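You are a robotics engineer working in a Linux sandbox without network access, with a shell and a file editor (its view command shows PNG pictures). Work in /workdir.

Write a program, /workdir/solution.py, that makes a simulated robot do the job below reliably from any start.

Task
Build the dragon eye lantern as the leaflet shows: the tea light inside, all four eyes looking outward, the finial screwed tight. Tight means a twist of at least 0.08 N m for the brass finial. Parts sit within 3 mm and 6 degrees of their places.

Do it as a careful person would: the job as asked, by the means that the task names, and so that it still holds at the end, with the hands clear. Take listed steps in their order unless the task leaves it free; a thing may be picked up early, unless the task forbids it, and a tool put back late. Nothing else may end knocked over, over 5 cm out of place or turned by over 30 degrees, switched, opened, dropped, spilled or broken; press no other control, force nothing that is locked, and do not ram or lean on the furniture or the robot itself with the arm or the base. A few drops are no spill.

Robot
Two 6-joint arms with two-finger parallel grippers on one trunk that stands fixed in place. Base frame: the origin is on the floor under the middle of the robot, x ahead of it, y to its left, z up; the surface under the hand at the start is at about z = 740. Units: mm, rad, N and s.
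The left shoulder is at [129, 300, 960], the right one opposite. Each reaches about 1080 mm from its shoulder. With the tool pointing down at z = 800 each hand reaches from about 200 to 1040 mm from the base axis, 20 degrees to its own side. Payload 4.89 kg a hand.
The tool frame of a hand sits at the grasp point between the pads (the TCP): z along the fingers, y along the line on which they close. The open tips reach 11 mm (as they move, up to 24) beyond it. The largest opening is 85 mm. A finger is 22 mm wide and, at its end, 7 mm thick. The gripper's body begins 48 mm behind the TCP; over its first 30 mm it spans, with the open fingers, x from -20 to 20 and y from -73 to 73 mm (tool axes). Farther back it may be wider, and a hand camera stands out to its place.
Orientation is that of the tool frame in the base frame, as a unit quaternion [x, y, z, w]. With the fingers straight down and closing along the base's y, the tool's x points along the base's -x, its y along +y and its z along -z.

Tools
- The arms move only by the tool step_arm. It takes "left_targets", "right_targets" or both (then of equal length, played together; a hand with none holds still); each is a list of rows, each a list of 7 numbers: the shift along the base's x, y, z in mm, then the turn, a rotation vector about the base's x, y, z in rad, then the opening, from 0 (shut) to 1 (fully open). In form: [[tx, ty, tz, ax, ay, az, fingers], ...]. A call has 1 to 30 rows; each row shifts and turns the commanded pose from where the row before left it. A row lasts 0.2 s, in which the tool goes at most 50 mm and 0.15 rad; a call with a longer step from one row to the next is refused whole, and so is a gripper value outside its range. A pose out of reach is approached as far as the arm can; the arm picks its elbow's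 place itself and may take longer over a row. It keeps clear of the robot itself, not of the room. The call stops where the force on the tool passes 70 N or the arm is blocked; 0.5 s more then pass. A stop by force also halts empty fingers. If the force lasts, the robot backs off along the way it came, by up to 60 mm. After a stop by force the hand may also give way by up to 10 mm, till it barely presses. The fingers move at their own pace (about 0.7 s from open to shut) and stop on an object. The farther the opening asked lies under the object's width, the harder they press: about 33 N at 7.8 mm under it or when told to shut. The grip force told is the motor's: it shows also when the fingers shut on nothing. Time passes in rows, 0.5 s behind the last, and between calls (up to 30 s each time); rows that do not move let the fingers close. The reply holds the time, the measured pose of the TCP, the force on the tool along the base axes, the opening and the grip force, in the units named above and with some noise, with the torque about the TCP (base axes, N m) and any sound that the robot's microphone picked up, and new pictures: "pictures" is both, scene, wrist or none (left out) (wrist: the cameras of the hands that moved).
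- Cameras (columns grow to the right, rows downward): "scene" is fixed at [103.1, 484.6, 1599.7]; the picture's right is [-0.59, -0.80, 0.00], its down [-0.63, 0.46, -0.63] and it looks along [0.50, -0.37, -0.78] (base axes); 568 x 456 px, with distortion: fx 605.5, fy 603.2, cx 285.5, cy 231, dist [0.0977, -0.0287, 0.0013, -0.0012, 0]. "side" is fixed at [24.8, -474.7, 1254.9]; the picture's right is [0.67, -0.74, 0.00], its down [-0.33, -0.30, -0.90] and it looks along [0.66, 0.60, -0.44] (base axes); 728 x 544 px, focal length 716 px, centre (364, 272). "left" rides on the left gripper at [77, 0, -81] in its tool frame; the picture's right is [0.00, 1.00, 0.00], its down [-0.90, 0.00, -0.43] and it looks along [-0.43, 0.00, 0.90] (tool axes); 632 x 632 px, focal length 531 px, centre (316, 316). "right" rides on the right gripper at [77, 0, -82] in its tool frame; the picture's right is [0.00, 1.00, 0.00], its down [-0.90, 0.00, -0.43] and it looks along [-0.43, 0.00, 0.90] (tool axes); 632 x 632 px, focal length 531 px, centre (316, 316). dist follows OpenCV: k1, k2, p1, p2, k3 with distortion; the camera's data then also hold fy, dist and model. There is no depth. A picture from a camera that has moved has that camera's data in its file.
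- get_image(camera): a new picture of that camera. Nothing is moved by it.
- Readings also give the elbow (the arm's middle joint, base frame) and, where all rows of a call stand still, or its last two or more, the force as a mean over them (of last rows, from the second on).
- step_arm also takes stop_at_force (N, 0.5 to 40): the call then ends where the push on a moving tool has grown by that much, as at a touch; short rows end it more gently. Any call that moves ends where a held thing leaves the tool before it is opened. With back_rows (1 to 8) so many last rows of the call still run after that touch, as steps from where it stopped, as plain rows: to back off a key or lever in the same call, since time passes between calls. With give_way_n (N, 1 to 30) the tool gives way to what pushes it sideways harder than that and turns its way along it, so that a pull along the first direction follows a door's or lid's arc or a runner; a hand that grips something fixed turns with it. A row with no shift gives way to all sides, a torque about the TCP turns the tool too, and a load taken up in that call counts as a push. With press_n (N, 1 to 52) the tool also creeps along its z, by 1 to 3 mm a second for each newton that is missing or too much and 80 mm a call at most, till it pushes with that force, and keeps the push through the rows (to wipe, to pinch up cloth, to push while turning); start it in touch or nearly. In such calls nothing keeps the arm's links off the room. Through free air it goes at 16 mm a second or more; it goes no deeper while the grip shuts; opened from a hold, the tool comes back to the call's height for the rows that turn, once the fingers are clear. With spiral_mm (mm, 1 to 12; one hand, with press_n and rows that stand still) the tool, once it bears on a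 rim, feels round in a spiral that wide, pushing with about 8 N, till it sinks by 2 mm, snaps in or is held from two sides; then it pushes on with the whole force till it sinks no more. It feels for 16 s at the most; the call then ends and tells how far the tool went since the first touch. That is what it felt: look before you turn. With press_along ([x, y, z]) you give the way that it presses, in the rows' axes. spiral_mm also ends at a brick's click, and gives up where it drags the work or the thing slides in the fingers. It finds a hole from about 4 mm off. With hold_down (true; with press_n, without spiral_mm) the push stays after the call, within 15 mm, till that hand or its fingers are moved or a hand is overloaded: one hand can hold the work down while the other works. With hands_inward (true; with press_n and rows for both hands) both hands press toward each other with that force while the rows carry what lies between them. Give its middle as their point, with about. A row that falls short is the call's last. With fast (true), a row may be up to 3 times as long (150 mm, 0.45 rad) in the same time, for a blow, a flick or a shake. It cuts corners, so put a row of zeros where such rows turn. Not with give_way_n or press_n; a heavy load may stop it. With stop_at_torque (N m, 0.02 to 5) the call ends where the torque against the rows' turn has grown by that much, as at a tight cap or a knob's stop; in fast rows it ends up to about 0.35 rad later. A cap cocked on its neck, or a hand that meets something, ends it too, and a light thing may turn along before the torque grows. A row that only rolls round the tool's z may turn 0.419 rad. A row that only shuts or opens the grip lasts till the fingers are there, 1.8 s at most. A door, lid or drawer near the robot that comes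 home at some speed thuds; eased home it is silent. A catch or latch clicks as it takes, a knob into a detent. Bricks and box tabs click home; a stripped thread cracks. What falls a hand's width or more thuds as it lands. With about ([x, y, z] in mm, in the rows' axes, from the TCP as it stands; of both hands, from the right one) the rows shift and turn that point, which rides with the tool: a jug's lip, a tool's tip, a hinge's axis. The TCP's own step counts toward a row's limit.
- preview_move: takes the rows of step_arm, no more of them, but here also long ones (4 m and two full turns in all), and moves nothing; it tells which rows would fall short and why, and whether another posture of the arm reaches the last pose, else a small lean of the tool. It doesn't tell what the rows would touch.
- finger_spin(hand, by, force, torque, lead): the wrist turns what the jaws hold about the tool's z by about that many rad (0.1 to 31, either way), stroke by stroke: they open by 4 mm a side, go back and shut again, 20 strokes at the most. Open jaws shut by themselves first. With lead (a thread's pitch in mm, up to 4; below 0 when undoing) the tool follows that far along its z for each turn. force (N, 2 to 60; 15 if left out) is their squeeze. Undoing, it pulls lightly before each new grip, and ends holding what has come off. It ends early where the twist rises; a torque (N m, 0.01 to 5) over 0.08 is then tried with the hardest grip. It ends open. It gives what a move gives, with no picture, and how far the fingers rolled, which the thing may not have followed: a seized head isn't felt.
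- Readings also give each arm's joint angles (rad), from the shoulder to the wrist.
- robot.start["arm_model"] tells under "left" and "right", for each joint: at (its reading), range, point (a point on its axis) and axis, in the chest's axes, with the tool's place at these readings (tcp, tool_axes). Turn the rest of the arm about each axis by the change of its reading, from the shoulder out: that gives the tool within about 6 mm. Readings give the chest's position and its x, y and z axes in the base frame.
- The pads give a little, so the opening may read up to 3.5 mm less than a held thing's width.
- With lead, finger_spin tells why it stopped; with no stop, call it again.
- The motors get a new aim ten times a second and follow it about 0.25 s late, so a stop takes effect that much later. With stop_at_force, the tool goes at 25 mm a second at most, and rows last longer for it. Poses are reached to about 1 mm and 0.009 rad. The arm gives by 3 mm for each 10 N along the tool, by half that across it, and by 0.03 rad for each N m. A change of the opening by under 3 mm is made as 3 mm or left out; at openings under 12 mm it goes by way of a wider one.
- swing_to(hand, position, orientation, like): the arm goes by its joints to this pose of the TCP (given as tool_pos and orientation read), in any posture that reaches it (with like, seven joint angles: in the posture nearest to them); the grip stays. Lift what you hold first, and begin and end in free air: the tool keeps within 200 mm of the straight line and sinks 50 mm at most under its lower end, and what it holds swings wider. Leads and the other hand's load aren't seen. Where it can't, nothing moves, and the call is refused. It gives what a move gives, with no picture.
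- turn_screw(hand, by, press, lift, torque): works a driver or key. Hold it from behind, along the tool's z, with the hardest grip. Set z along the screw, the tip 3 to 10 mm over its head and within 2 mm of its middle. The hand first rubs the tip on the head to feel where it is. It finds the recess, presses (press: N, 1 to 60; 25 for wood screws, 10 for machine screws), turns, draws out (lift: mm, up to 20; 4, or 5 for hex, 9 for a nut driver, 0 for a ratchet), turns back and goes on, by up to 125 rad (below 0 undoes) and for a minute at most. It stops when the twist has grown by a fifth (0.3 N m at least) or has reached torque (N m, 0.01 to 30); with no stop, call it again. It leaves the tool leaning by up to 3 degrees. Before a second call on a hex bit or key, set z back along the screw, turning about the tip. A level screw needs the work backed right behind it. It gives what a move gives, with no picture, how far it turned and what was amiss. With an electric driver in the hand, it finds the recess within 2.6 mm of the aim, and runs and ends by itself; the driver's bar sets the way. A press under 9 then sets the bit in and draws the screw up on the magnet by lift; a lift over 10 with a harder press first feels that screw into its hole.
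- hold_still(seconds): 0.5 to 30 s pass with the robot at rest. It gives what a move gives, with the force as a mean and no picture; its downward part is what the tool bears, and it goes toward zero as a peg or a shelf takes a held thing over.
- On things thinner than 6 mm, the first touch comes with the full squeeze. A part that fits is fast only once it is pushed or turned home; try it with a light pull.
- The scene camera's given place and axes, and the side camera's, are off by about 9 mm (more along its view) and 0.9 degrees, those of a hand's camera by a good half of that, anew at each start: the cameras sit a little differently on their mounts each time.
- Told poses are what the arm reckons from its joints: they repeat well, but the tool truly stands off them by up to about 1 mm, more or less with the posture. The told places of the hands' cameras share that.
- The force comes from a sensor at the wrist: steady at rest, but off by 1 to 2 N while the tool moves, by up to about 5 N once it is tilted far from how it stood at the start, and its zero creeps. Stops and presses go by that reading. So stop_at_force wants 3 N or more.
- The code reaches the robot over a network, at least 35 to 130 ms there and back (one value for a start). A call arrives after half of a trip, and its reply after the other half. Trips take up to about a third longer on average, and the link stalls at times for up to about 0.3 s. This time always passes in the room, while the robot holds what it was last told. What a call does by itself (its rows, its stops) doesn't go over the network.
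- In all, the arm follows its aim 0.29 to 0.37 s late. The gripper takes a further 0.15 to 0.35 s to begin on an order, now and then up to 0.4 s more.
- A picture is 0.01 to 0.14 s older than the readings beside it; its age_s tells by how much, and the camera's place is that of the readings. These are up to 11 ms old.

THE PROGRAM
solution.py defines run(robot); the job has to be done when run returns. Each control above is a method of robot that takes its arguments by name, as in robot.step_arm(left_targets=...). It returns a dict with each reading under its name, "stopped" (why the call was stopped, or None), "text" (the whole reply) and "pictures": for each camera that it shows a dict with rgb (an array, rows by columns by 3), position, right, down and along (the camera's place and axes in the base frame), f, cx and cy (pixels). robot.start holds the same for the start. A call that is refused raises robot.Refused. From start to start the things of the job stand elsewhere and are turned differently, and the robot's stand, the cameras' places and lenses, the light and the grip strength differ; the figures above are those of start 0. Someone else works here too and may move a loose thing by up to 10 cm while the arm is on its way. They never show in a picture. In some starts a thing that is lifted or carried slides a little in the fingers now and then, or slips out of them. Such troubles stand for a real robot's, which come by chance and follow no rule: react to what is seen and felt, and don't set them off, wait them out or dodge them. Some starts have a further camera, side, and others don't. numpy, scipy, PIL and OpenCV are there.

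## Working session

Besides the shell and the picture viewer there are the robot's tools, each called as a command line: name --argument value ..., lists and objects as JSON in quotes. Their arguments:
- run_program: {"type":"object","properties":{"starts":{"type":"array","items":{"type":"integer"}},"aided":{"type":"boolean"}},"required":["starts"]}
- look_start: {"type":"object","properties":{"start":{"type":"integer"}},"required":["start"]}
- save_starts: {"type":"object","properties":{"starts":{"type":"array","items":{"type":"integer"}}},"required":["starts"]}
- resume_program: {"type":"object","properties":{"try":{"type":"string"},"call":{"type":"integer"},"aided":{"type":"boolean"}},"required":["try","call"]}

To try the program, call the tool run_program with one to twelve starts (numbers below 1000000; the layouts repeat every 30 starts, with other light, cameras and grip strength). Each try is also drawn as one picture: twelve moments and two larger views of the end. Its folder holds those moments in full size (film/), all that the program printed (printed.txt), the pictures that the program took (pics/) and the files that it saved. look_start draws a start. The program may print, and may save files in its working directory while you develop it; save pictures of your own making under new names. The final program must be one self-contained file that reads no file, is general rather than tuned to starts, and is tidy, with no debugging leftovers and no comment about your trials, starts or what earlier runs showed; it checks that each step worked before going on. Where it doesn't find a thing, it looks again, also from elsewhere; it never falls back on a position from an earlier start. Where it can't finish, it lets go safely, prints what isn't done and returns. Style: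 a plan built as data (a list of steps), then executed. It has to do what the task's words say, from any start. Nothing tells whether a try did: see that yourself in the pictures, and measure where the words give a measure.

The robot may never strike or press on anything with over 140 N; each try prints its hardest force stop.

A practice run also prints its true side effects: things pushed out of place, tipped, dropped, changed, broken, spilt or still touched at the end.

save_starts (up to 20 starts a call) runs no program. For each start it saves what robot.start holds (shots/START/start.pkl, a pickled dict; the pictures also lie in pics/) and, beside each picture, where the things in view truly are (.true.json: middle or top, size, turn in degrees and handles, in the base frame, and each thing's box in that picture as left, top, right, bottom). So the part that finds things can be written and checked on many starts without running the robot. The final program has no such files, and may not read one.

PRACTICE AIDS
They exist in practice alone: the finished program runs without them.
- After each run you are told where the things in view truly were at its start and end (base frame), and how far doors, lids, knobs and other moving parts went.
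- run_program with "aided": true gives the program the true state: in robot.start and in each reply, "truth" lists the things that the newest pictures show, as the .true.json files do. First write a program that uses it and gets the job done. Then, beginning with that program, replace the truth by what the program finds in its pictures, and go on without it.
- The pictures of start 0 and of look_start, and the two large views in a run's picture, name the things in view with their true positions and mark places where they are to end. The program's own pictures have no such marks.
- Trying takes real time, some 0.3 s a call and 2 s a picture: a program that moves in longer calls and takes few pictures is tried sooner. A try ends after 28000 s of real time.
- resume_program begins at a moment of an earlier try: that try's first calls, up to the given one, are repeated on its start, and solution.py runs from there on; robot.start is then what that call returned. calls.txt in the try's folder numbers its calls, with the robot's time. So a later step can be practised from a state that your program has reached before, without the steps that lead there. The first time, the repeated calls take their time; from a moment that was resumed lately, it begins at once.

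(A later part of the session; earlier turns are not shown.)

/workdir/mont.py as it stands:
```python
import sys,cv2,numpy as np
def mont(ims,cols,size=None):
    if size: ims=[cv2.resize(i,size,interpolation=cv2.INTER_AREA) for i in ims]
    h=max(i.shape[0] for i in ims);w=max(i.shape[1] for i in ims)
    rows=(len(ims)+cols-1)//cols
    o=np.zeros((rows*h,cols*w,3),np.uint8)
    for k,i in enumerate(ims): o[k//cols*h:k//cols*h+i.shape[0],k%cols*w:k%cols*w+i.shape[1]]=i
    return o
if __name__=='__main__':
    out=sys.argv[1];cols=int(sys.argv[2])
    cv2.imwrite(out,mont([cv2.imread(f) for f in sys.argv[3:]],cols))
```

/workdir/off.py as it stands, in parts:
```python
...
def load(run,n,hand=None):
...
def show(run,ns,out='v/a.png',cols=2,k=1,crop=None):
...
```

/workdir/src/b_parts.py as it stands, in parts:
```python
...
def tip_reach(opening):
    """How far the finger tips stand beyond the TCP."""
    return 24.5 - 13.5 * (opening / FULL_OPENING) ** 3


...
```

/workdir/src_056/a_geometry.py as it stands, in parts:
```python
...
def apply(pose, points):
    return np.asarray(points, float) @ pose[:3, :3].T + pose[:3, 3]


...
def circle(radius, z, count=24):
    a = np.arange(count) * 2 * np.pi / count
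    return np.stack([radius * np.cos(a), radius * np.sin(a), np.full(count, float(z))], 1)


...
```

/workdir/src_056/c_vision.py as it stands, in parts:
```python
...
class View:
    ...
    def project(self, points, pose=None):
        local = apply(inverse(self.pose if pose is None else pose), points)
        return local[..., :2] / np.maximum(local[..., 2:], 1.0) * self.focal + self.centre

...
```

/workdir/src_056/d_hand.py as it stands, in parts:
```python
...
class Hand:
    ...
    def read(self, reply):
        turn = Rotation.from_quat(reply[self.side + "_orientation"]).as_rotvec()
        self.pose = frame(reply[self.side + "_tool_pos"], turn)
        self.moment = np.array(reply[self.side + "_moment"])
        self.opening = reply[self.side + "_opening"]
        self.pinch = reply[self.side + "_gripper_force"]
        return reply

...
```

```bash
cd /workdir && export OMP_NUM_THREADS=1 && cat > t.py <<'E'
exec(open('off.py').read())
show('runs/060_start129',[66,67,68,69,70,85],cols=3)
E
python t.py; cat src/c_vision.py
```

```text
# ---------------------------------------------------------------- pictures

# Each colour is one or more boxes of brightness (log), saturation and hue, with the table top taken for mid grey.
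COLOURS = [
    (BARE, (-0.5, 0.45), (0, 0.06), (-4, 4)),
    (BARE, (-0.8, -0.1), (0, 0.17), (-4, 4)),
    (DARK, (-9, -0.55), (0, 0.6), (-4, 4)),
    (DARK, (-9, -1.2), (0, 0.9), (0.3, 1.6)),
    (BROWN, (-9, -0.3), (0.25, 1.0), (0.52, 1.4)),
    (BROWN, (-9, -0.2), (0.12, 0.3), (0.85, 1.5)),
    (BROWN, (-9, -1.4), (0, 0.7), (-4, 4)),
    (WOOD, (-1.1, 0.4), (0.24, 0.9), (0.3, 0.9)),
    (GREEN, (-9, 0.1), (0.25, 9), (-1.6, 0.12)),
    (GOLD, (-1.7, 0.5), (0.6, 1.3), (0.12, 0.5)),
    (WHITE, (0.2, 9), (0.025, 0.25), (0, 2)),
    (WHITE, (-0.55, 0.2), (0.05, 0.28), (0.2, 1.2)),
]


def camera_pose(picture):
    pose = np.eye(4)
    pose[:3, :3] = Rotation.from_matrix(np.stack([picture[k] for k in ("right", "down", "along")], 1)).as_matrix()
    pose[:3, 3] = picture["position"]
    return pose


class View:
    """A picture of a hand's camera, with the place it was taken from."""

    def __init__(self, hand, picture):
        self.hand = hand
        self.image = np.asarray(picture["rgb"], np.float32)
        self.size = np.array(self.image.shape[1::-1])
        self.focal = picture["f"]
        self.centre = np.array([picture["cx"], picture["cy"]]) - 0.5
        self.told = camera_pose(picture)
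        self.tool = self.told @ inverse(hand.mount)
        self.fingers = hand_shape(round(hand.opening), fingers_only=True)

    @property
    def pose(self):
        return self.told @ self.hand.mount_error

    def project(self, points, pose=None):
        local = apply(inverse(self.pose if pose is None else pose), points)
        return local[..., :2] / np.maximum(local[..., 2:], 1.0) * self.focal + self.centre

    def nearest(self, pixels):
        """The columns and the rows of the nearest whole pixels."""
        return pixels.round().astype(int).clip(0, self.size - 1).T

    def shows(self, points, things):
        """Which points lie in the picture, hidden neither by the fingers nor by the things."""
        pixels, eye = self.project(points), self.pose[:3, 3]
        seen = ((pixels > 4) & (pixels < self.size - 5)).all(1)
        for shape, pose, margin in [(self.fingers, self.tool, 1.0)] + things:
            local = inverse(pose)
            seen[seen] = ~shape.hides(apply(local, points[seen]), apply(local, eye), margin)
        return seen

    def table_grey(self):
        """The commonest tint where the table top should be."""
        points = grid(range(360, 800, 8), range(-600, 620, 8), (TABLE,))
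        pixels = self.project(points[self.shows(points, [])]).astype(int)
        rgb = cv2.blur(self.image, (3, 3))[pixels[:, 1], pixels[:, 0]]
        rgb = rgb[(np.ptp(rgb, axis=1) < 0.3 * rgb.mean(1)) & (rgb.mean(1) > 50)]
        for _ in range(3):
            miss = np.linalg.norm(unit(rgb) - np.median(unit(rgb), 0), axis=1)
            rgb = rgb[miss <= np.percentile(miss, 70)]
        return rgb.mean(0)

    def colours(self):
        """For each colour, the pixels that have it."""
        rgb = cv2.GaussianBlur(self.image, (0, 0), 0.8) / self.hand.grey
        level = rgb.mean(2) + 0.08
        red, yellow = (rgb[..., 0] - rgb[..., 1]) / level, (rgb[..., 1] - rgb[..., 2]) / level
        traits = np.dstack([np.log(level), np.hypot(red, yellow), np.arctan2(red, yellow)]).astype(np.float32)
        maps = np.zeros((WHITE + 1, *level.shape), bool)
        for colour, *box in COLOURS:
            maps[colour] |= cv2.inRange(traits, *np.transpose(box)) > 0
        return maps

    def outline(self, shape, pose):
        """The pixels on a shape and close by it."""
        mask = np.zeros(self.image.shape[:2], np.uint8)
        for _, points in shape.solids:
            pixels = self.project(apply(pose, points)).clip(-3e4, 3e4).round().astype(np.int32)
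            cv2.fillConvexPoly(mask, cv2.convexHull(pixels), 1)
        return cv2.dilate(mask, np.ones((7, 7), np.uint8)) > 0

    def open_pixels(self, things, overlaid=False):
        """The pixels that show neither the fingers nor one of the things; if overlaid, a thing has only its colours."""
        taken = self.outline(self.fingers, self.tool)
        for thing in things:
            own = self.colours[thing.shape.palette].any(0) if overlaid and thing.kind is not LEAFLET else True
            taken |= self.outline(thing.shape, thing.pose) & own
        return ~taken

    def votes(self, shape, others, overlaid):
        """How each pixel speaks for (1) or against (-1) a swatch of each colour, on the shape or beside it."""
        votes = 2 * self.colours.astype(np.int8) - 1
        votes[BARE] = np.where(self.colours[shape.palette].any(0), -1, 0)
        return np.pad(votes * self.open_pixels(others, overlaid), ((0, 0), (1, 1), (1, 1)))

    def poll(self, votes, shape, pose, offsets, count=240):
        """How well the colours fit the shape at each offset from a pose: 1 at best, 0 where it is out of sight."""
        points, colours, weights = shape.swatches(apply(inverse(pose), self.pose[:3, 3]), count)
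        pixels = np.clip(self.project(apply(pose, points) + offsets[:, None]) + 1.5, 0, self.size + 1).astype(int)
        return votes[colours, pixels[..., 1], pixels[..., 0]] @ weights

    def colour_matches(self, shape, pose, others):
        """For each visible swatch on the shape, whether the picture has its colour."""
        points, colours, _ = shape.swatches(apply(inverse(pose), self.pose[:3, 3]), 240)
        points = apply(pose, points)
        seen = (colours != BARE) & self.shows(points, [(t.shape, t.pose, 0.4) for t in others])
        x, y = self.nearest(self.project(points[seen]))
        return self.colours[colours[seen], y, x]

    def flanks_agree(self, shape, pose, points, normals):
        """For points on a shape's edges, whether its colours show on just those sides where the shape is."""
        pixels = np.concatenate([self.project(apply(pose, points)) + side * normals for side in (2.5, -2.5)])
        camera = inverse(pose) @ self.pose
        far = apply(camera, 2000 * np.c_[(pixels - self.centre) / self.focal, np.ones(len(pixels))])
        x, y = self.nearest(pixels)
        agree = self.colours[:, y, x][shape.palette].any(0) == (shape.cast(camera[:3, 3], far).min(1) < 1)
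        return agree.reshape(2, -1).all(0)

    def foot_offset(self, pose, others):
        """How far along its x the foot of a pane that is seen edge-on lies from this pose, by where the green ends."""
        x, y, _ = apply(inverse(pose), self.pose[:3, 3])
        corner, offsets = np.array([np.sign(x) * 37.3, 0, 3]), np.sign(x) * np.arange(-22, 22, 0.25)
        if abs(y) > 25 or not self.shows(apply(pose, [corner]), [(t.shape, t.pose, 0.4) for t in others]):
            return 0.0
        column, row = self.nearest(self.project(apply(pose, corner + offsets[:, None] * X)))
        return offsets[np.argmax(np.cumsum(2 * self.colours[GREEN, row, column] - 1))]

    def eye_votes(self, pose):
        """By how many its golden points outnumber the others, of the ring round the eye of a pane at this pose."""
        points = apply(pose, np.r_[eye_ring(26, 15, 4.5), eye_ring(26, 15, 5.5)])
        plate = Shape(PANE.shape.solids[:1])
        x, y = self.nearest(self.project(points[self.shows(points, [(plate, pose, 0.3)])]))
        return 2 * self.colours[GOLD, y, x].sum() - len(x)

    def edge_samples(self, shape, pose, others):
        """Points along the visible edges (in the shape's frame), their pixels and the edges' normals there."""
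        edges = shape.edges_from(apply(inverse(pose), self.pose[:3, 3]))
        ends = self.project(apply(pose, edges))
        counts = np.minimum(np.linalg.norm(ends[:, 1] - ends[:, 0], axis=1) / 4 + 0.6, 120).astype(int)
        which = np.repeat(np.arange(len(edges)), counts)
        share = (np.arange(len(which)) - np.repeat(np.cumsum(counts) - counts, counts) + 0.5) / counts[which]
        points = edges[which, 0] + share[:, None] * (edges[which, 1] - edges[which, 0])
        seen = self.shows(apply(pose, points), [(shape, pose, -0.12)] + [(t.shape, t.pose, 0.4) for t in others])
        along = unit(ends[which, 1] - ends[which, 0])[seen]
        return points[seen], self.project(apply(pose, points[seen])), along @ [[0, 1], [-1, 0]]

    def find_edges(self, pixels, normals, reach):
        """The offset of the likeliest edge along each normal, and its contrast."""
        across = np.arange(-reach - 1.5, reach + 1.6, 0.5)
        along = np.linspace(-2.4, 2.4, 5)[:, None] * (normals @ [[0, 1], [-1, 0]])[:, None, None]
        probes = (pixels[:, None] + across[:, None] * normals[:, None])[:, :, None] + along
        probes = probes.reshape(len(pixels), -1, 2).astype(np.float32)
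        profile = cv2.remap(self.image, probes, None, cv2.INTER_LINEAR, borderMode=cv2.BORDER_REPLICATE)
        profile = profile.reshape(len(pixels), len(across), 5, 3).mean(2)
        step = np.linalg.norm(profile[:, 3:] - profile[:, :-3], axis=2)
        at = ((across[3:] + across[:-3]) / 2)[1:-1]
        before, middle, after = step[:, :-2], step[:, 1:-1], step[:, 2:]
        merit = np.where((middle >= before) & (middle > after), np.sqrt(middle) * np.exp(-(at / reach) ** 2), 0)
        best = np.arange(len(pixels)), merit.argmax(1)
        bend = np.minimum(before[best] - 2 * middle[best] + after[best], -1e-6)
        offset = at[best[1]] + 0.5 * np.clip(0.5 * (before[best] - after[best]) / bend, -0.5, 0.5)
        return offset, np.where(merit[best] > 0, middle[best], 0)


def search(views, shape, rests, places, others, tumbled=False):
    """Scores and poses, best first, at which the views' colours suit a shape in one of these rests near a place.

    A tumbled thing may also lean or lie on something.
    """
    votes = [view.votes(shape, others, tumbled) for view in views]

    def settle(pose, offsets, count):
        score = np.zeros(len(offsets))
        for view, vote in zip(views, votes):
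            local = apply(inverse(view.pose), apply(pose, shape.middle))
            if np.abs(local[:2]).max() < local[2] * view.size[0] / 2 / view.focal + shape.radius + offsets.max():
                score += view.poll(vote, shape, pose, offsets, count)
        return score.max(), shift(*offsets[score.argmax()]) @ pose

    def best(found, count):
        return sorted(found, key=lambda scored: -scored[0])[:count]

    steps, few = np.linspace(-46, 46, 15), (0, -1, 1, -2, 2)
    found = best([settle(shift(*place) @ rest, grid(steps, steps, (0,)), 80) for place in places for rest in rests], 10)
    near = grid(few, few, few if tumbled else (0,)) * (2 + shape.radius / 30)
    turns = np.array([0 * Z, Z, -Z] + [X, -X, Y, -Y] * tumbled) * 0.12
    for size in (1, 1, 0.5, 0.5, 0.25, 0.12):
        found = [best([settle(turned_at(pose, shape.middle, frame(turn=size * turn)), size * near, 240)
                       for turn in turns], 1)[0] for _, pose in found]
    return best(found, 10)


@dataclass
class Fit:
    """A fitted pose, with the shares of its visible edges and colours that the pictures bear out.

    In telling, each bit of edge counts by how much it pins the pose down; in flanks, only if the colours beside it
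    are right as well.
    """
    pose: np.ndarray
    samples: int = 0
    edges: float = 0.0
    telling: float = 0.0
    flanks: float = 0.0
    colours: float = 0.0

    @property
    def seen(self):
        return self.samples >= 25

    @property
    def good(self):
        return self.seen and self.edges > 0.42 and self.colours > 0.2 and self.edges + 0.7 * self.colours > 0.83

    @property
    def support(self):
        return min(self.edges, self.telling)

    @property
    def merit(self):
        return self.seen * (self.edges + self.telling + 2 * self.flanks + self.colours) / 2

    def or_better(self, other):
        return other if other.merit > self.merit + 0.06 else self


LEVEL = (3, 3, 0.4, 0, 0, 0.04)
SEATED = (1.2, 1.2, 0.8, 0.03, 0.03, 0.02)
LOOSE = (3, 3, 2, 0.05, 0.05, 0.05)
NEAR, WIDE, FAR = (3, 2, 2, 1.5), (9, 6, 4, 3, 2, 1.5), (24, 20, 16, 12, 8, 6, 4, 3, 2, 1.5, 1.5)


def fit_edges(views, shape, pose, slack, others=(), reaches=WIDE, pivot=None, first=0.0, calibrate=False):
    """Moves a shape till its edges lie on those in the pictures, which are sought within a shrinking reach (pixels).

    slack holds how far it may be off (three shifts, three turns) in the axes of the pose pivot, and first is the
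    first guess in units of it. With calibrate, the place of the camera on its hand is corrected as well.
    """
    pivot = pose if pivot is None else pivot
    hand, start_error = views[0].hand, views[0].hand.mount_error
    slack = np.r_[slack, [4, 4, 8, 0.01, 0.01, 0.01] if calibrate else np.zeros(6)]
    free = np.flatnonzero(slack)
    within = inverse(pivot) @ pose

    def unpack(state):
        change = np.zeros(12)
        change[free] = state * slack[free]
        return pivot @ frame(change[:3], change[3:6]) @ within, start_error @ frame(change[6:9], change[9:])

    def misses(state, found):
        placed, error = unpack(state)
        return np.concatenate([
            (view.project(apply(placed, points), view.told @ error if calibrate else None) * normals).sum(1) - line
            for view, points, normals, line, _ in found])

    state = np.zeros(len(free)) + first
    for reach in reaches:
        found = []
        for view in views:
            points, pixels, normals = view.edge_samples(shape, unpack(state)[0], others)
            if len(points):
                offset, contrast = view.find_edges(pixels, normals, reach)
                found.append((view, points, normals, (pixels * normals).sum(1) + offset, contrast))
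        if not found:
            hand.mount_error = start_error
            return Fit(pose)
        contrast = np.concatenate([f[4] for f in found])
        miss = misses(state, found)
        slope = np.stack([(misses(state + 1e-3 * d, found) - miss) * 1e3 for d in np.eye(len(free))], 1)
        change = np.zeros(len(free))
        for _ in range(8):
            weight = np.minimum(contrast / 25, 1) / (1 + ((miss + slope @ change) / (0.3 * reach)) ** 2) ** 2 / 4
            change = -np.linalg.solve(slope.T @ (slope * weight[:, None]) + np.eye(len(free)),
                                      slope.T @ (weight * miss) + state)
        state = state + change
        hand.mount_error = unpack(state)[1]
    pose = unpack(state)[0]
    borne_out = (np.abs(misses(state, found)) < 0.8) * np.clip(contrast / 12, 0, 1)
    flanks = np.concatenate([view.flanks_agree(shape, pose, points, normals) for view, points, normals, _, _ in found])
    leverage = (slope @ inverse(slope.T @ slope + np.eye(len(free))) * slope).sum(1)
    colours = np.concatenate([view.colour_matches(shape, pose, others) for view in views])
    telling, flanked = np.average([borne_out, borne_out * flanks * np.minimum(contrast / 35, 1)], 1, leverage)
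    return Fit(pose, len(contrast), borne_out.mean(), telling, flanked, colours.sum() / max(len(colours), 1))


def best_fit(views, shape, starts, slack, others, pivot=None, wide=WIDE, enough=0.75):
    """Fits from one guess after another till the pictures are borne out well; a later fit has to be clearly better."""
    axes = np.eye(np.count_nonzero(slack))
    guesses = [(pose, reaches, 0.0) for pose in starts for reaches in (NEAR, wide)]
    guesses += [(starts[0], WIDE[2:], size * axis) for size in (0.7, -0.7, 1.5, -1.5) for axis in axes]
    best = Fit(starts[0])
    for pose, reaches, first in guesses:
        best = best.or_better(fit_edges(views, shape, pose, slack, others, reaches, pivot, first))
        if best.support > enough or not best.seen:
            break
    return best


def fit_camera(views, shape, guess):
    """Learns how the camera sits on its hand from views all round a standing shape, and fits that shape.

    Each view by itself shows the shape shifted by the camera's offset, which gives a first guess at both.
    """
    def apparent(view):
        starts = [pose for _, pose in search([view], shape, [guess], [0 * Z], [])[:2]]
        return best_fit([view], shape, starts, (6, 6, 8, 0.01, 0.01, 0.08), [], wide=FAR).pose

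    hand = views[0].hand
    hand.mount_error = np.eye(4)
    steps = np.array([step_between(guess, apparent(view)) for view in views])
    rows = np.concatenate([np.c_[X, Y, -view.pose[:3, :3]] for view in views])
    x, y, *offset = np.linalg.lstsq(rows, steps[:, :3].ravel(), rcond=None)[0]
    hand.mount_error = shift(*offset)
    pose = shift(x, y) @ guess @ spin(np.median(steps[:, 5]))
    pose = fit_edges(views, shape, pose, (8, 8, 0.4, 0, 0, 0.08), reaches=FAR[2:], calibrate=True).pose
    return fit_edges(views, shape, pose, LEVEL)
```

View /workdir/v/a.png

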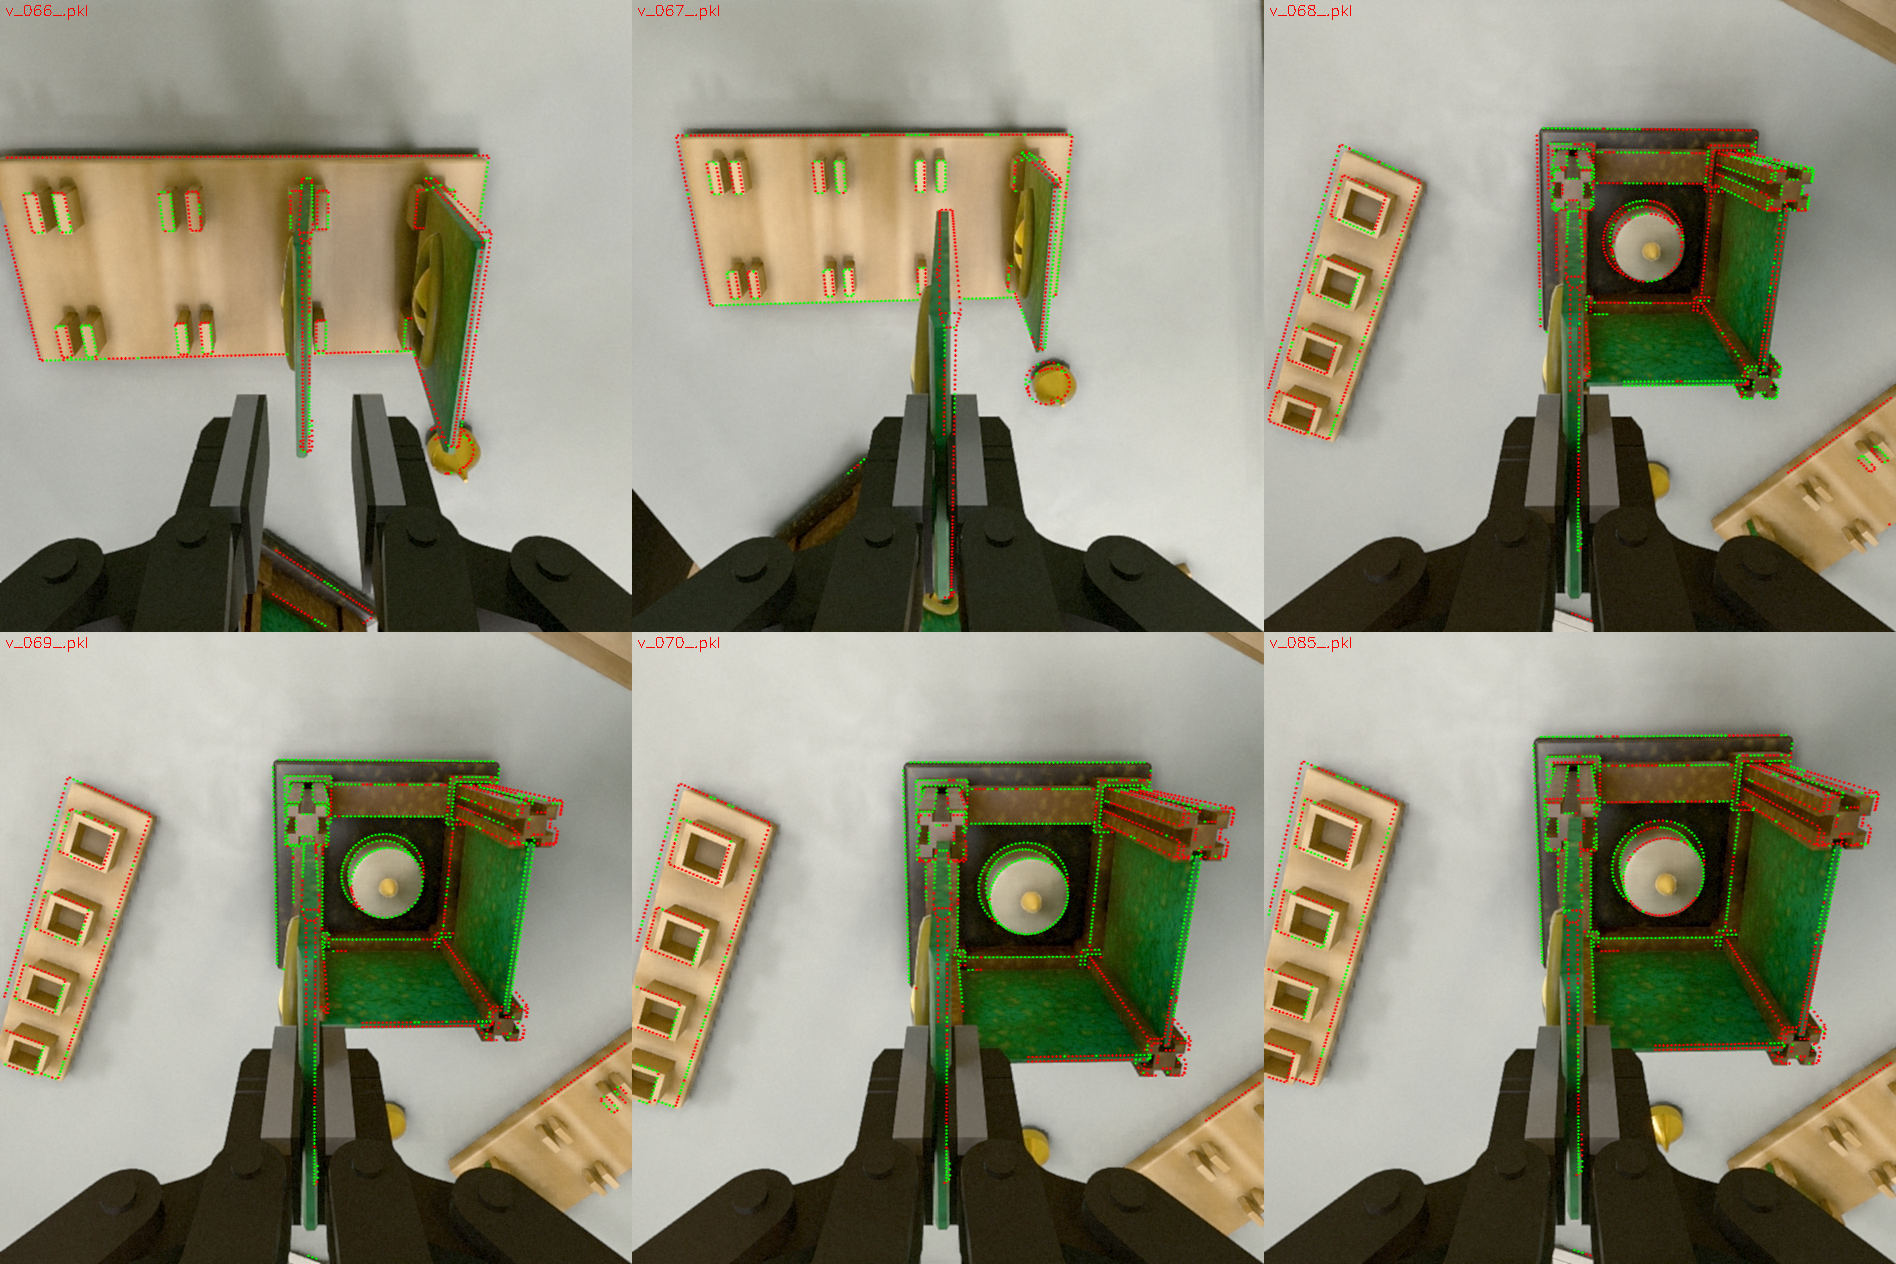

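```bash
cd /workdir && grep -v "preview\|candidates" runs/060_start129/log.txt | cut -c1-200 | sed -n '1,/DROP pane/p' | grep -E "look [0-9] |look 10 |mount|load|fit base|TROUBLE|DROP" | head -70; for d in runs/060_* runs/056_* runs/054_*; do echo $d $(grep -h "^mount" $d/log.txt) "| held y:" $(grep -A12 "^PICK pane" $d/log.txt | grep " load" | sed 's/.*load n[0-9]* \(e[0-9.]*\).*held \[ *[-0-9.]* *\([-0-9.]*\).*/\1,\2/' | head -5); done
```

```text
  look 0 call 4 t=5.4 at [ 450.26  400.02 1079.91] rot [-0.19  0.23  0.15]
  look 1 call 6 t=8.2 at [ 679.77  399.95 1079.89] rot [ 0.33 -0.05  0.07]
  look 2 call 8 t=10.9 at [ 679.12  129.35 1079.95] rot [ 0.02 -0.02  0.1 ]
  look 3 call 10 t=13.7 at [ 639.94 -110.34 1079.48] rot [ 0.01  0.11 -0.42]
  look 4 call 12 t=16.1 at [ 449.92 -129.94 1079.97] rot [0.01 0.19 0.11]
  look 5 call 14 t=18.9 at [ 449.97  129.21 1079.88] rot [ 0.23 -0.19 -0.07]
  look 6 call 16 t=36.2 at [457.3  165.37 905.13] rot [-0.24 -0.   -0.06]
  look 7 call 18 t=39.6 at [498.55 196.17 929.69] rot [-14.92  21.83  67.45]
  look 8 call 20 t=44.6 at [498.52 133.98 930.35] rot [ 15.16  21.97 -67.67]
  look 9 call 22 t=49.5 at [477.14 138.49 905.06] rot [ 0.13  0.15 68.62]
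  look 10 call 24 t=54.5 at [477.22 193.07 904.8 ] rot [ -0.08   0.17 -68.78]
mount [-1.86 -2.7   0.32] rot [ 0.12  0.88 -0.18] wall 658
    load n157 e0.56 t0.57 c0.84 [-0.79 -0.73  0.46] [-0.15 -0.14  0.  ] held [ 0.36 -1.01 29.94] rot [ 0.07 -0.19 -0.  ]
    load n159 e0.77 t0.77 c0.61 [-0.08 -0.23 -0.15] [-0.08 -0.11 -0.  ] held [ 0.36 -1.26 30.08] rot [ 0.1  -0.32 -0.  ]
    fit base n821 e0.86 t0.87 c0.95 [ 0.14 -0.33 -0.04] [0.   0.   0.03]
    load n162 e0.84 t0.86 c0.81 [-0.39  0.06  0.81] [-0.1  -0.21 -0.  ] held [ 0.74 -1.33 29.28] rot [ 0.12 -0.55 -0.  ]
    fit base n1148 e0.77 t0.76 c0.94 [-0.73 -0.37 -0.16] [ 0.    0.   -0.06]
    fit base n947 e0.82 t0.82 c0.96 [0.73 0.38 0.12] [0.   0.   0.18]
    load n286 e0.81 t0.79 c1.00 [-0.31 -0.49 -0.04] [0.59 0.33 0.07] held [ 0.34 -0.48 89.16] rot [-0.59  0.32 -0.07]
    load n286 e0.90 t0.86 c0.93 [ 0.17  0.08 -0.32] [0.06 0.12 0.02] held [ 0.15 -0.48 89.47] rot [-0.7   0.41 -0.09]
    fit base n897 e0.86 t0.89 c0.76 [ 0.78 -0.06  0.03] [ 0.    0.   -0.06]
    load n286 e0.87 t0.83 c0.98 [-0.22 -0.11 -0.07] [-0.06  0.16  0.01] held [ 0.4  -0.49 89.55] rot [-0.71  0.58 -0.1 ]
    fit base n996 e0.90 t0.91 c0.87 [ 0.1  -0.23 -0.14] [ 0.    0.   -0.04]
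    fit base n949 e0.90 t0.92 c0.91 [ 0.04  0.21 -0.15] [0.   0.   0.01]
    load n286 e0.75 t0.71 c1.00 [-0.48 -0.38 -0.12] [0.61 0.35 0.07] held [ 0.56 -0.38 89.23] rot [-0.61  0.35 -0.07]
    load n286 e0.90 t0.87 c0.99 [-0.12 -0.05  0.05] [ 0.13  0.13 -0.  ] held [ 0.69 -0.38 89.18] rot [-0.78  0.41 -0.06]
    fit base n584 e0.95 t0.94 c0.99 [-0.54  0.9   0.11] [ 0.    0.   -0.07]
    load n286 e0.89 t0.86 c0.99 [-0.05 -0.09 -0.06] [-0.08  0.04  0.01] held [ 0.78 -0.44 89.24] rot [-0.73  0.48 -0.08]
    fit base n569 e0.90 t0.88 c0.98 [-0.1  -0.37  0.03] [0.   0.   0.06]
    fit base n685 e0.94 t0.93 c0.94 [-0.07  0.05 -0.11] [ 0.    0.   -0.01]
    load n286 e0.74 t0.66 c1.00 [ 0.44 -0.63  0.2 ] [0.43 0.01 0.06] held [-0.27 -0.63 88.86] rot [-0.43  0.01 -0.06]
    load n284 e0.91 t0.84 c0.97 [ 0.27  0.15 -0.41] [0.1  0.14 0.02] held [-0.57 -0.6  89.27] rot [-0.59  0.09 -0.08]
    fit base n799 e0.89 t0.91 c0.91 [-0.72 -0.77  0.29] [0.   0.   0.04]
    load n286 e0.91 t0.87 c1.00 [-0.18 -0.06 -0.21] [-0.06  0.2   0.01] held [-0.38 -0.57 89.48] rot [-0.61  0.3  -0.1 ]
    fit base n968 e0.93 t0.93 c0.92 [ 0.35 -0.32  0.42] [0.   0.   0.08]
    fit base n886 e0.92 t0.93 c0.93 [ 0.14  0.18 -0.18] [0. 0. 0.]
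    load n284 e0.81 t0.73 c0.98 [ 0.5  -0.47 -0.19] [ 0.62 -0.03  0.06] held [-0.28 -0.47 88.86] rot [-0.62 -0.04 -0.06]
DROP post at 0.00 [673.11  15.85 868.24] rot [0.51 0.08 0.52]
TROUBLE the post slipped out of the fingers n284 e0.81 t0.73 c0.98
    load n275 e0.71 t0.62 c0.93 [-0.54  0.5  -3.61] [ 0.26 -0.47 -0.03] held [ 0.26 -0.57 91.85] rot [-0.47  0.26 -0.05]
    load n286 e0.80 t0.74 c0.92 [ 0.26 -0.46  3.15] [-0.17 -0.21  0.02] held [-0.27 -0.55 88.7 ] rot [-0.59  0.02 -0.07]
    fit base n726 e0.76 t0.74 c0.97 [-0.27  0.53 -0.18] [ 0.    0.   -0.02]
    load n286 e0.84 t0.79 c0.99 [-0.07  0.2   0.05] [0.09 0.01 0.01] held [-0.06 -0.53 88.65] rot [-0.61  0.1  -0.08]
    fit base n829 e0.69 t0.69 c0.99 [-1.04  0.06  0.14] [0.   0.   0.19]
    fit base n768 e0.67 t0.70 c1.00 [ 0.32  0.32 -0.24] [ 0.    0.   -0.06]
    load n167 e0.44 t0.56 c0.81 [ 0.85 -0.33  0.24] [-0.09 -0.19  0.15] held [-0.03 -0.92 87.46] rot [  0.02  -0.33 179.85]
    load n172 e0.61 t0.65 c0.88 [ 0.01 -0.29  0.59] [0.31 0.31 0.17] held [ 0.08 -1.18 86.87] rot [  0.26   0.32 179.68]
    fit base n570 e0.82 t0.83 c0.96 [1.71 0.18 0.01] [ 0.    0.   -0.12]
    load n173 e0.70 t0.83 c0.86 [-0.14  0.24  0.08] [0.24 0.13 0.06] held [ 0.11 -0.91 86.79] rot [  0.28   0.75 179.62]
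    fit base n598 e0.84 t0.85 c0.99 [-0.14 -0.05 -0.14] [ 0.    0.   -0.02]
    fit base n675 e0.87 t0.88 c0.97 [ 0.11 -0.15 -0.06] [0.   0.   0.01]
    load n167 e0.47 t0.58 c0.85 [ 0.83 -0.22  1.23] [-0.04 -0.19  0.17] held [ 0.09 -0.92 87.19] rot [ -0.06  -0.3  179.83]
DROP pane at 0.00 [557.08 402.12 868.67] rot [   2.17   -2.98 -109.59]
runs/060_start121 mount [ 0.18 -1.61 -1.77] rot [-0.47 0.09 -0.11] wall 606 | held y: e0.87,-0.22 e0.88,-0.21 e0.90,-0.37 e0.84,-0.25 e0.90,-0.52
runs/060_start122 mount [-6.36 -6. -6.43] rot [ 0.14 -0.14 -0.02] wall 606 | held y:
runs/060_start123 mount [-0.92 -3.53 10.4 ] rot [-0.24 -0.38 0.14] wall 654 | held y:
runs/060_start124 mount [-1.1 7.36 -7.76] rot [-0.27 0.12 0.11] wall 654 | held y: e0.90,0.24 e0.85,0.15 e0.88,0.15 e0.83,0.18 e0.86,0.16
runs/060_start125 mount [ 5.88 -2.33 -1.51] rot [ 0.46 -0.29 0.35] wall 654 | held y: e0.78,0.3 e0.77,0.31 e0.76,0.4 e0.73,0.35 e0.75,0.47
runs/060_start127 mount [-0.91 -3.05 2.28] rot [-0.03 0.41 -0.29] wall 606 | held y: e0.68,-0.61 e0.68,-0.6 e0.94,-0.39 e0.93,-0.48 e0.91,-0.39
runs/060_start128 mount [-0.96 -4.8 1.58] rot [-0.09 -0.13 0.09] wall 656 | held y: e0.84,0.29 e0.81,0.33 e0.88,0.09 e0.82,0.28 e0.86,0.3
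runs/060_start129 mount [-1.86 -2.7 0.32] rot [ 0.12 0.88 -0.18] wall 658 | held y: e0.44,-0.92 e0.61,-1.18 e0.47,-0.92 e0.44,-0.96 e0.47,-1.09
runs/056_start113 mount [-2.16 2.93 8.43] rot [0.22 0.21 0.5 ] wall 688 | held y:
runs/056_start114 mount [-2.29 -3.8 -1.18] rot [-0.03 0.23 -0.17] wall 604 | held y: e0.89,-0.52 e0.88,-0.83 e0.88,-0.65 e0.83,-0.4 e0.89,-0.51
runs/056_start115 mount [ 0.28 -1.8 5.02] rot [-0.06 -0.91 0.23] wall 656 | held y: e0.90,0.48 e0.87,0.53 e0.87,0.48 e0.75,0.59 e0.95,0.61
runs/056_start116 mount [ 1.89 0.93 -9.04] rot [0.24 0.16 0.1 ] wall 606 | held y: e0.81,-0.27 e0.90,-0.3 e0.68,-0.34 e0.87,-0.29 e0.90,-0.35
runs/056_start117 mount [0.05 1.3 8.12] rot [-0.07 -0.4 -0.21] wall 606 | held y: e0.89,0.43 e0.88,0.44 e0.88,0.56 e0.84,0.48 e0.91,0.33
runs/056_start118 mount [-2.28 2.36 -0.45] rot [-0.32 -0.18 0.13] wall 604 | held y: e0.87,-0.4 e0.78,-0.48 e0.91,-0.45 e0.95,-0.65 e0.92,-0.76
runs/056_start119 mount [ 0.68 -8.59 -2.95] rot [-0.13 0.83 -0.4 ] wall 708 | held y: e0.75,-0.6 e0.79,-0.55 e0.59,-0.57 e0.77,-0.56 e0.76,-0.88
runs/056_start120 mount [-1.29 5.54 6.21] rot [-0.09 -0.16 0.15] wall 656 | held y: e0.78,-0.45 e0.82,-0.28 e0.84,-0.32 e0.88,-0.38 e0.80,-0.22
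runs/054_start108 mount [ 1.47 -3.03 5.29] rot [0.13 0.76 0.29] wall 606 | held y: e0.84,0.78 e0.89,0.84 e0.93,0.82 e0.80,0.83 e0.93,0.79
runs/054_start109 mount [ 3.42 3.13 -4.68] rot [-0.24 -0.17 -0.37] wall 608 | held y: e0.90,-0.31 e0.96,-0.15 e0.81,-0.29 e0.86,-0.15 e0.86,-0.18
runs/054_start110 mount [ 2.04 2.54 -12.64] rot [0.47 0.32 0.27] wall 604 | held y: e0.85,0.33 e0.74,0.23 e0.89,0.17 e0.79,0.2 e0.83,0.13
runs/054_start111 mount [-5.03 0.61 1.9 ] rot [ 0.07 -0.31 0.32] wall 652 | held y: e0.94,-0.07 e0.90,-0.05 e0.85,-0.42 e0.94,-0.26 e0.95,0.01
runs/054_start112 mount [-0.13 -6.69 -6.71] rot [-0.43 -0.06 0.05] wall 604 | held y: e0.67,-0.02 e0.80,-0.07 e0.74,0.03 e0.80,-0.05 e0.68,-0.24
runs/054_start126 mount [-0.6 0.01 -1.2 ] rot [0.08 0.24 0.14] wall 604 | held y: e0.84,-0.43 e0.87,-0.35 e0.79,-0.54 e0.90,-0.39 e0.81,-0.25
```

```bash
cd /workdir && export OMP_NUM_THREADS=1 && ls -d runs/* | sed 's/_start.*//' | uniq -c | tr '\n' ' '; du -sh runs; cat > t.py <<'E'
exec(open('off.py').read())
ims=[]
for R,n in (('runs/060_start129',6),('runs/060_start129',9),('runs/054_start108',7),('runs/054_start112',10)):
    v=load(R,n);v.hand.mount_error=load(R,11).hand.mount_error
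    im=cv2.resize((255*(v.image[...,::-1]/255)**.6).astype(np.uint8),None,fx=2,fy=2,interpolation=cv2.INTER_CUBIC)
    tip=tip_reach(85)
    for s in (1,-1):
        for x in (11,-11):
            P=np.array([[x,s*42.5,tip],[x,s*49.5,tip],[x,s*49.5,tip-38],[x,s*42.5,tip-38]])
            px=(v.project(apply(v.tool,P))+.5)*2-.5
            for p in px: cv2.circle(im,tuple((p*8).round().astype(int)),16,(0,0,255) if x>0 else (0,255,0),-1,cv2.LINE_AA,3)
    ims.append(im[650:1264])
cv2.imwrite('v/a.png',mont(ims,2))
E
python t.py
```

```text
      1 runs/003       1 runs/004       1 runs/005       1 runs/006       1 runs/007      12 runs/008       1 runs/009      11 runs/010       1 runs/011       3 runs/012       2 runs/013       1 runs/014       3 runs/015       3 runs/016       3 runs/017       1 runs/018       1 runs/019       1 runs/020       1 runs/021       1 runs/022       1 runs/023       8 runs/024       1 runs/025       1 runs/026      12 runs/027       1 runs/028       1 runs/029      12 runs/030       8 runs/031       1 runs/032       8 runs/033       6 runs/034      12 runs/035       1 runs/036       1 runs/037      12 runs/038       1 runs/039       1 runs/040       1 runs/041       1 runs/042       6 runs/043       2 runs/044      12 runs/045      12 runs/046       1 runs/047       1 runs/048       1 runs/049       1 runs/051       1 runs/052       1 runs/053       6 runs/054       1 runs/055       8 runs/056       1 runs/057       1 runs/058       1 runs/059       8 runs/060 15G	runs
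```

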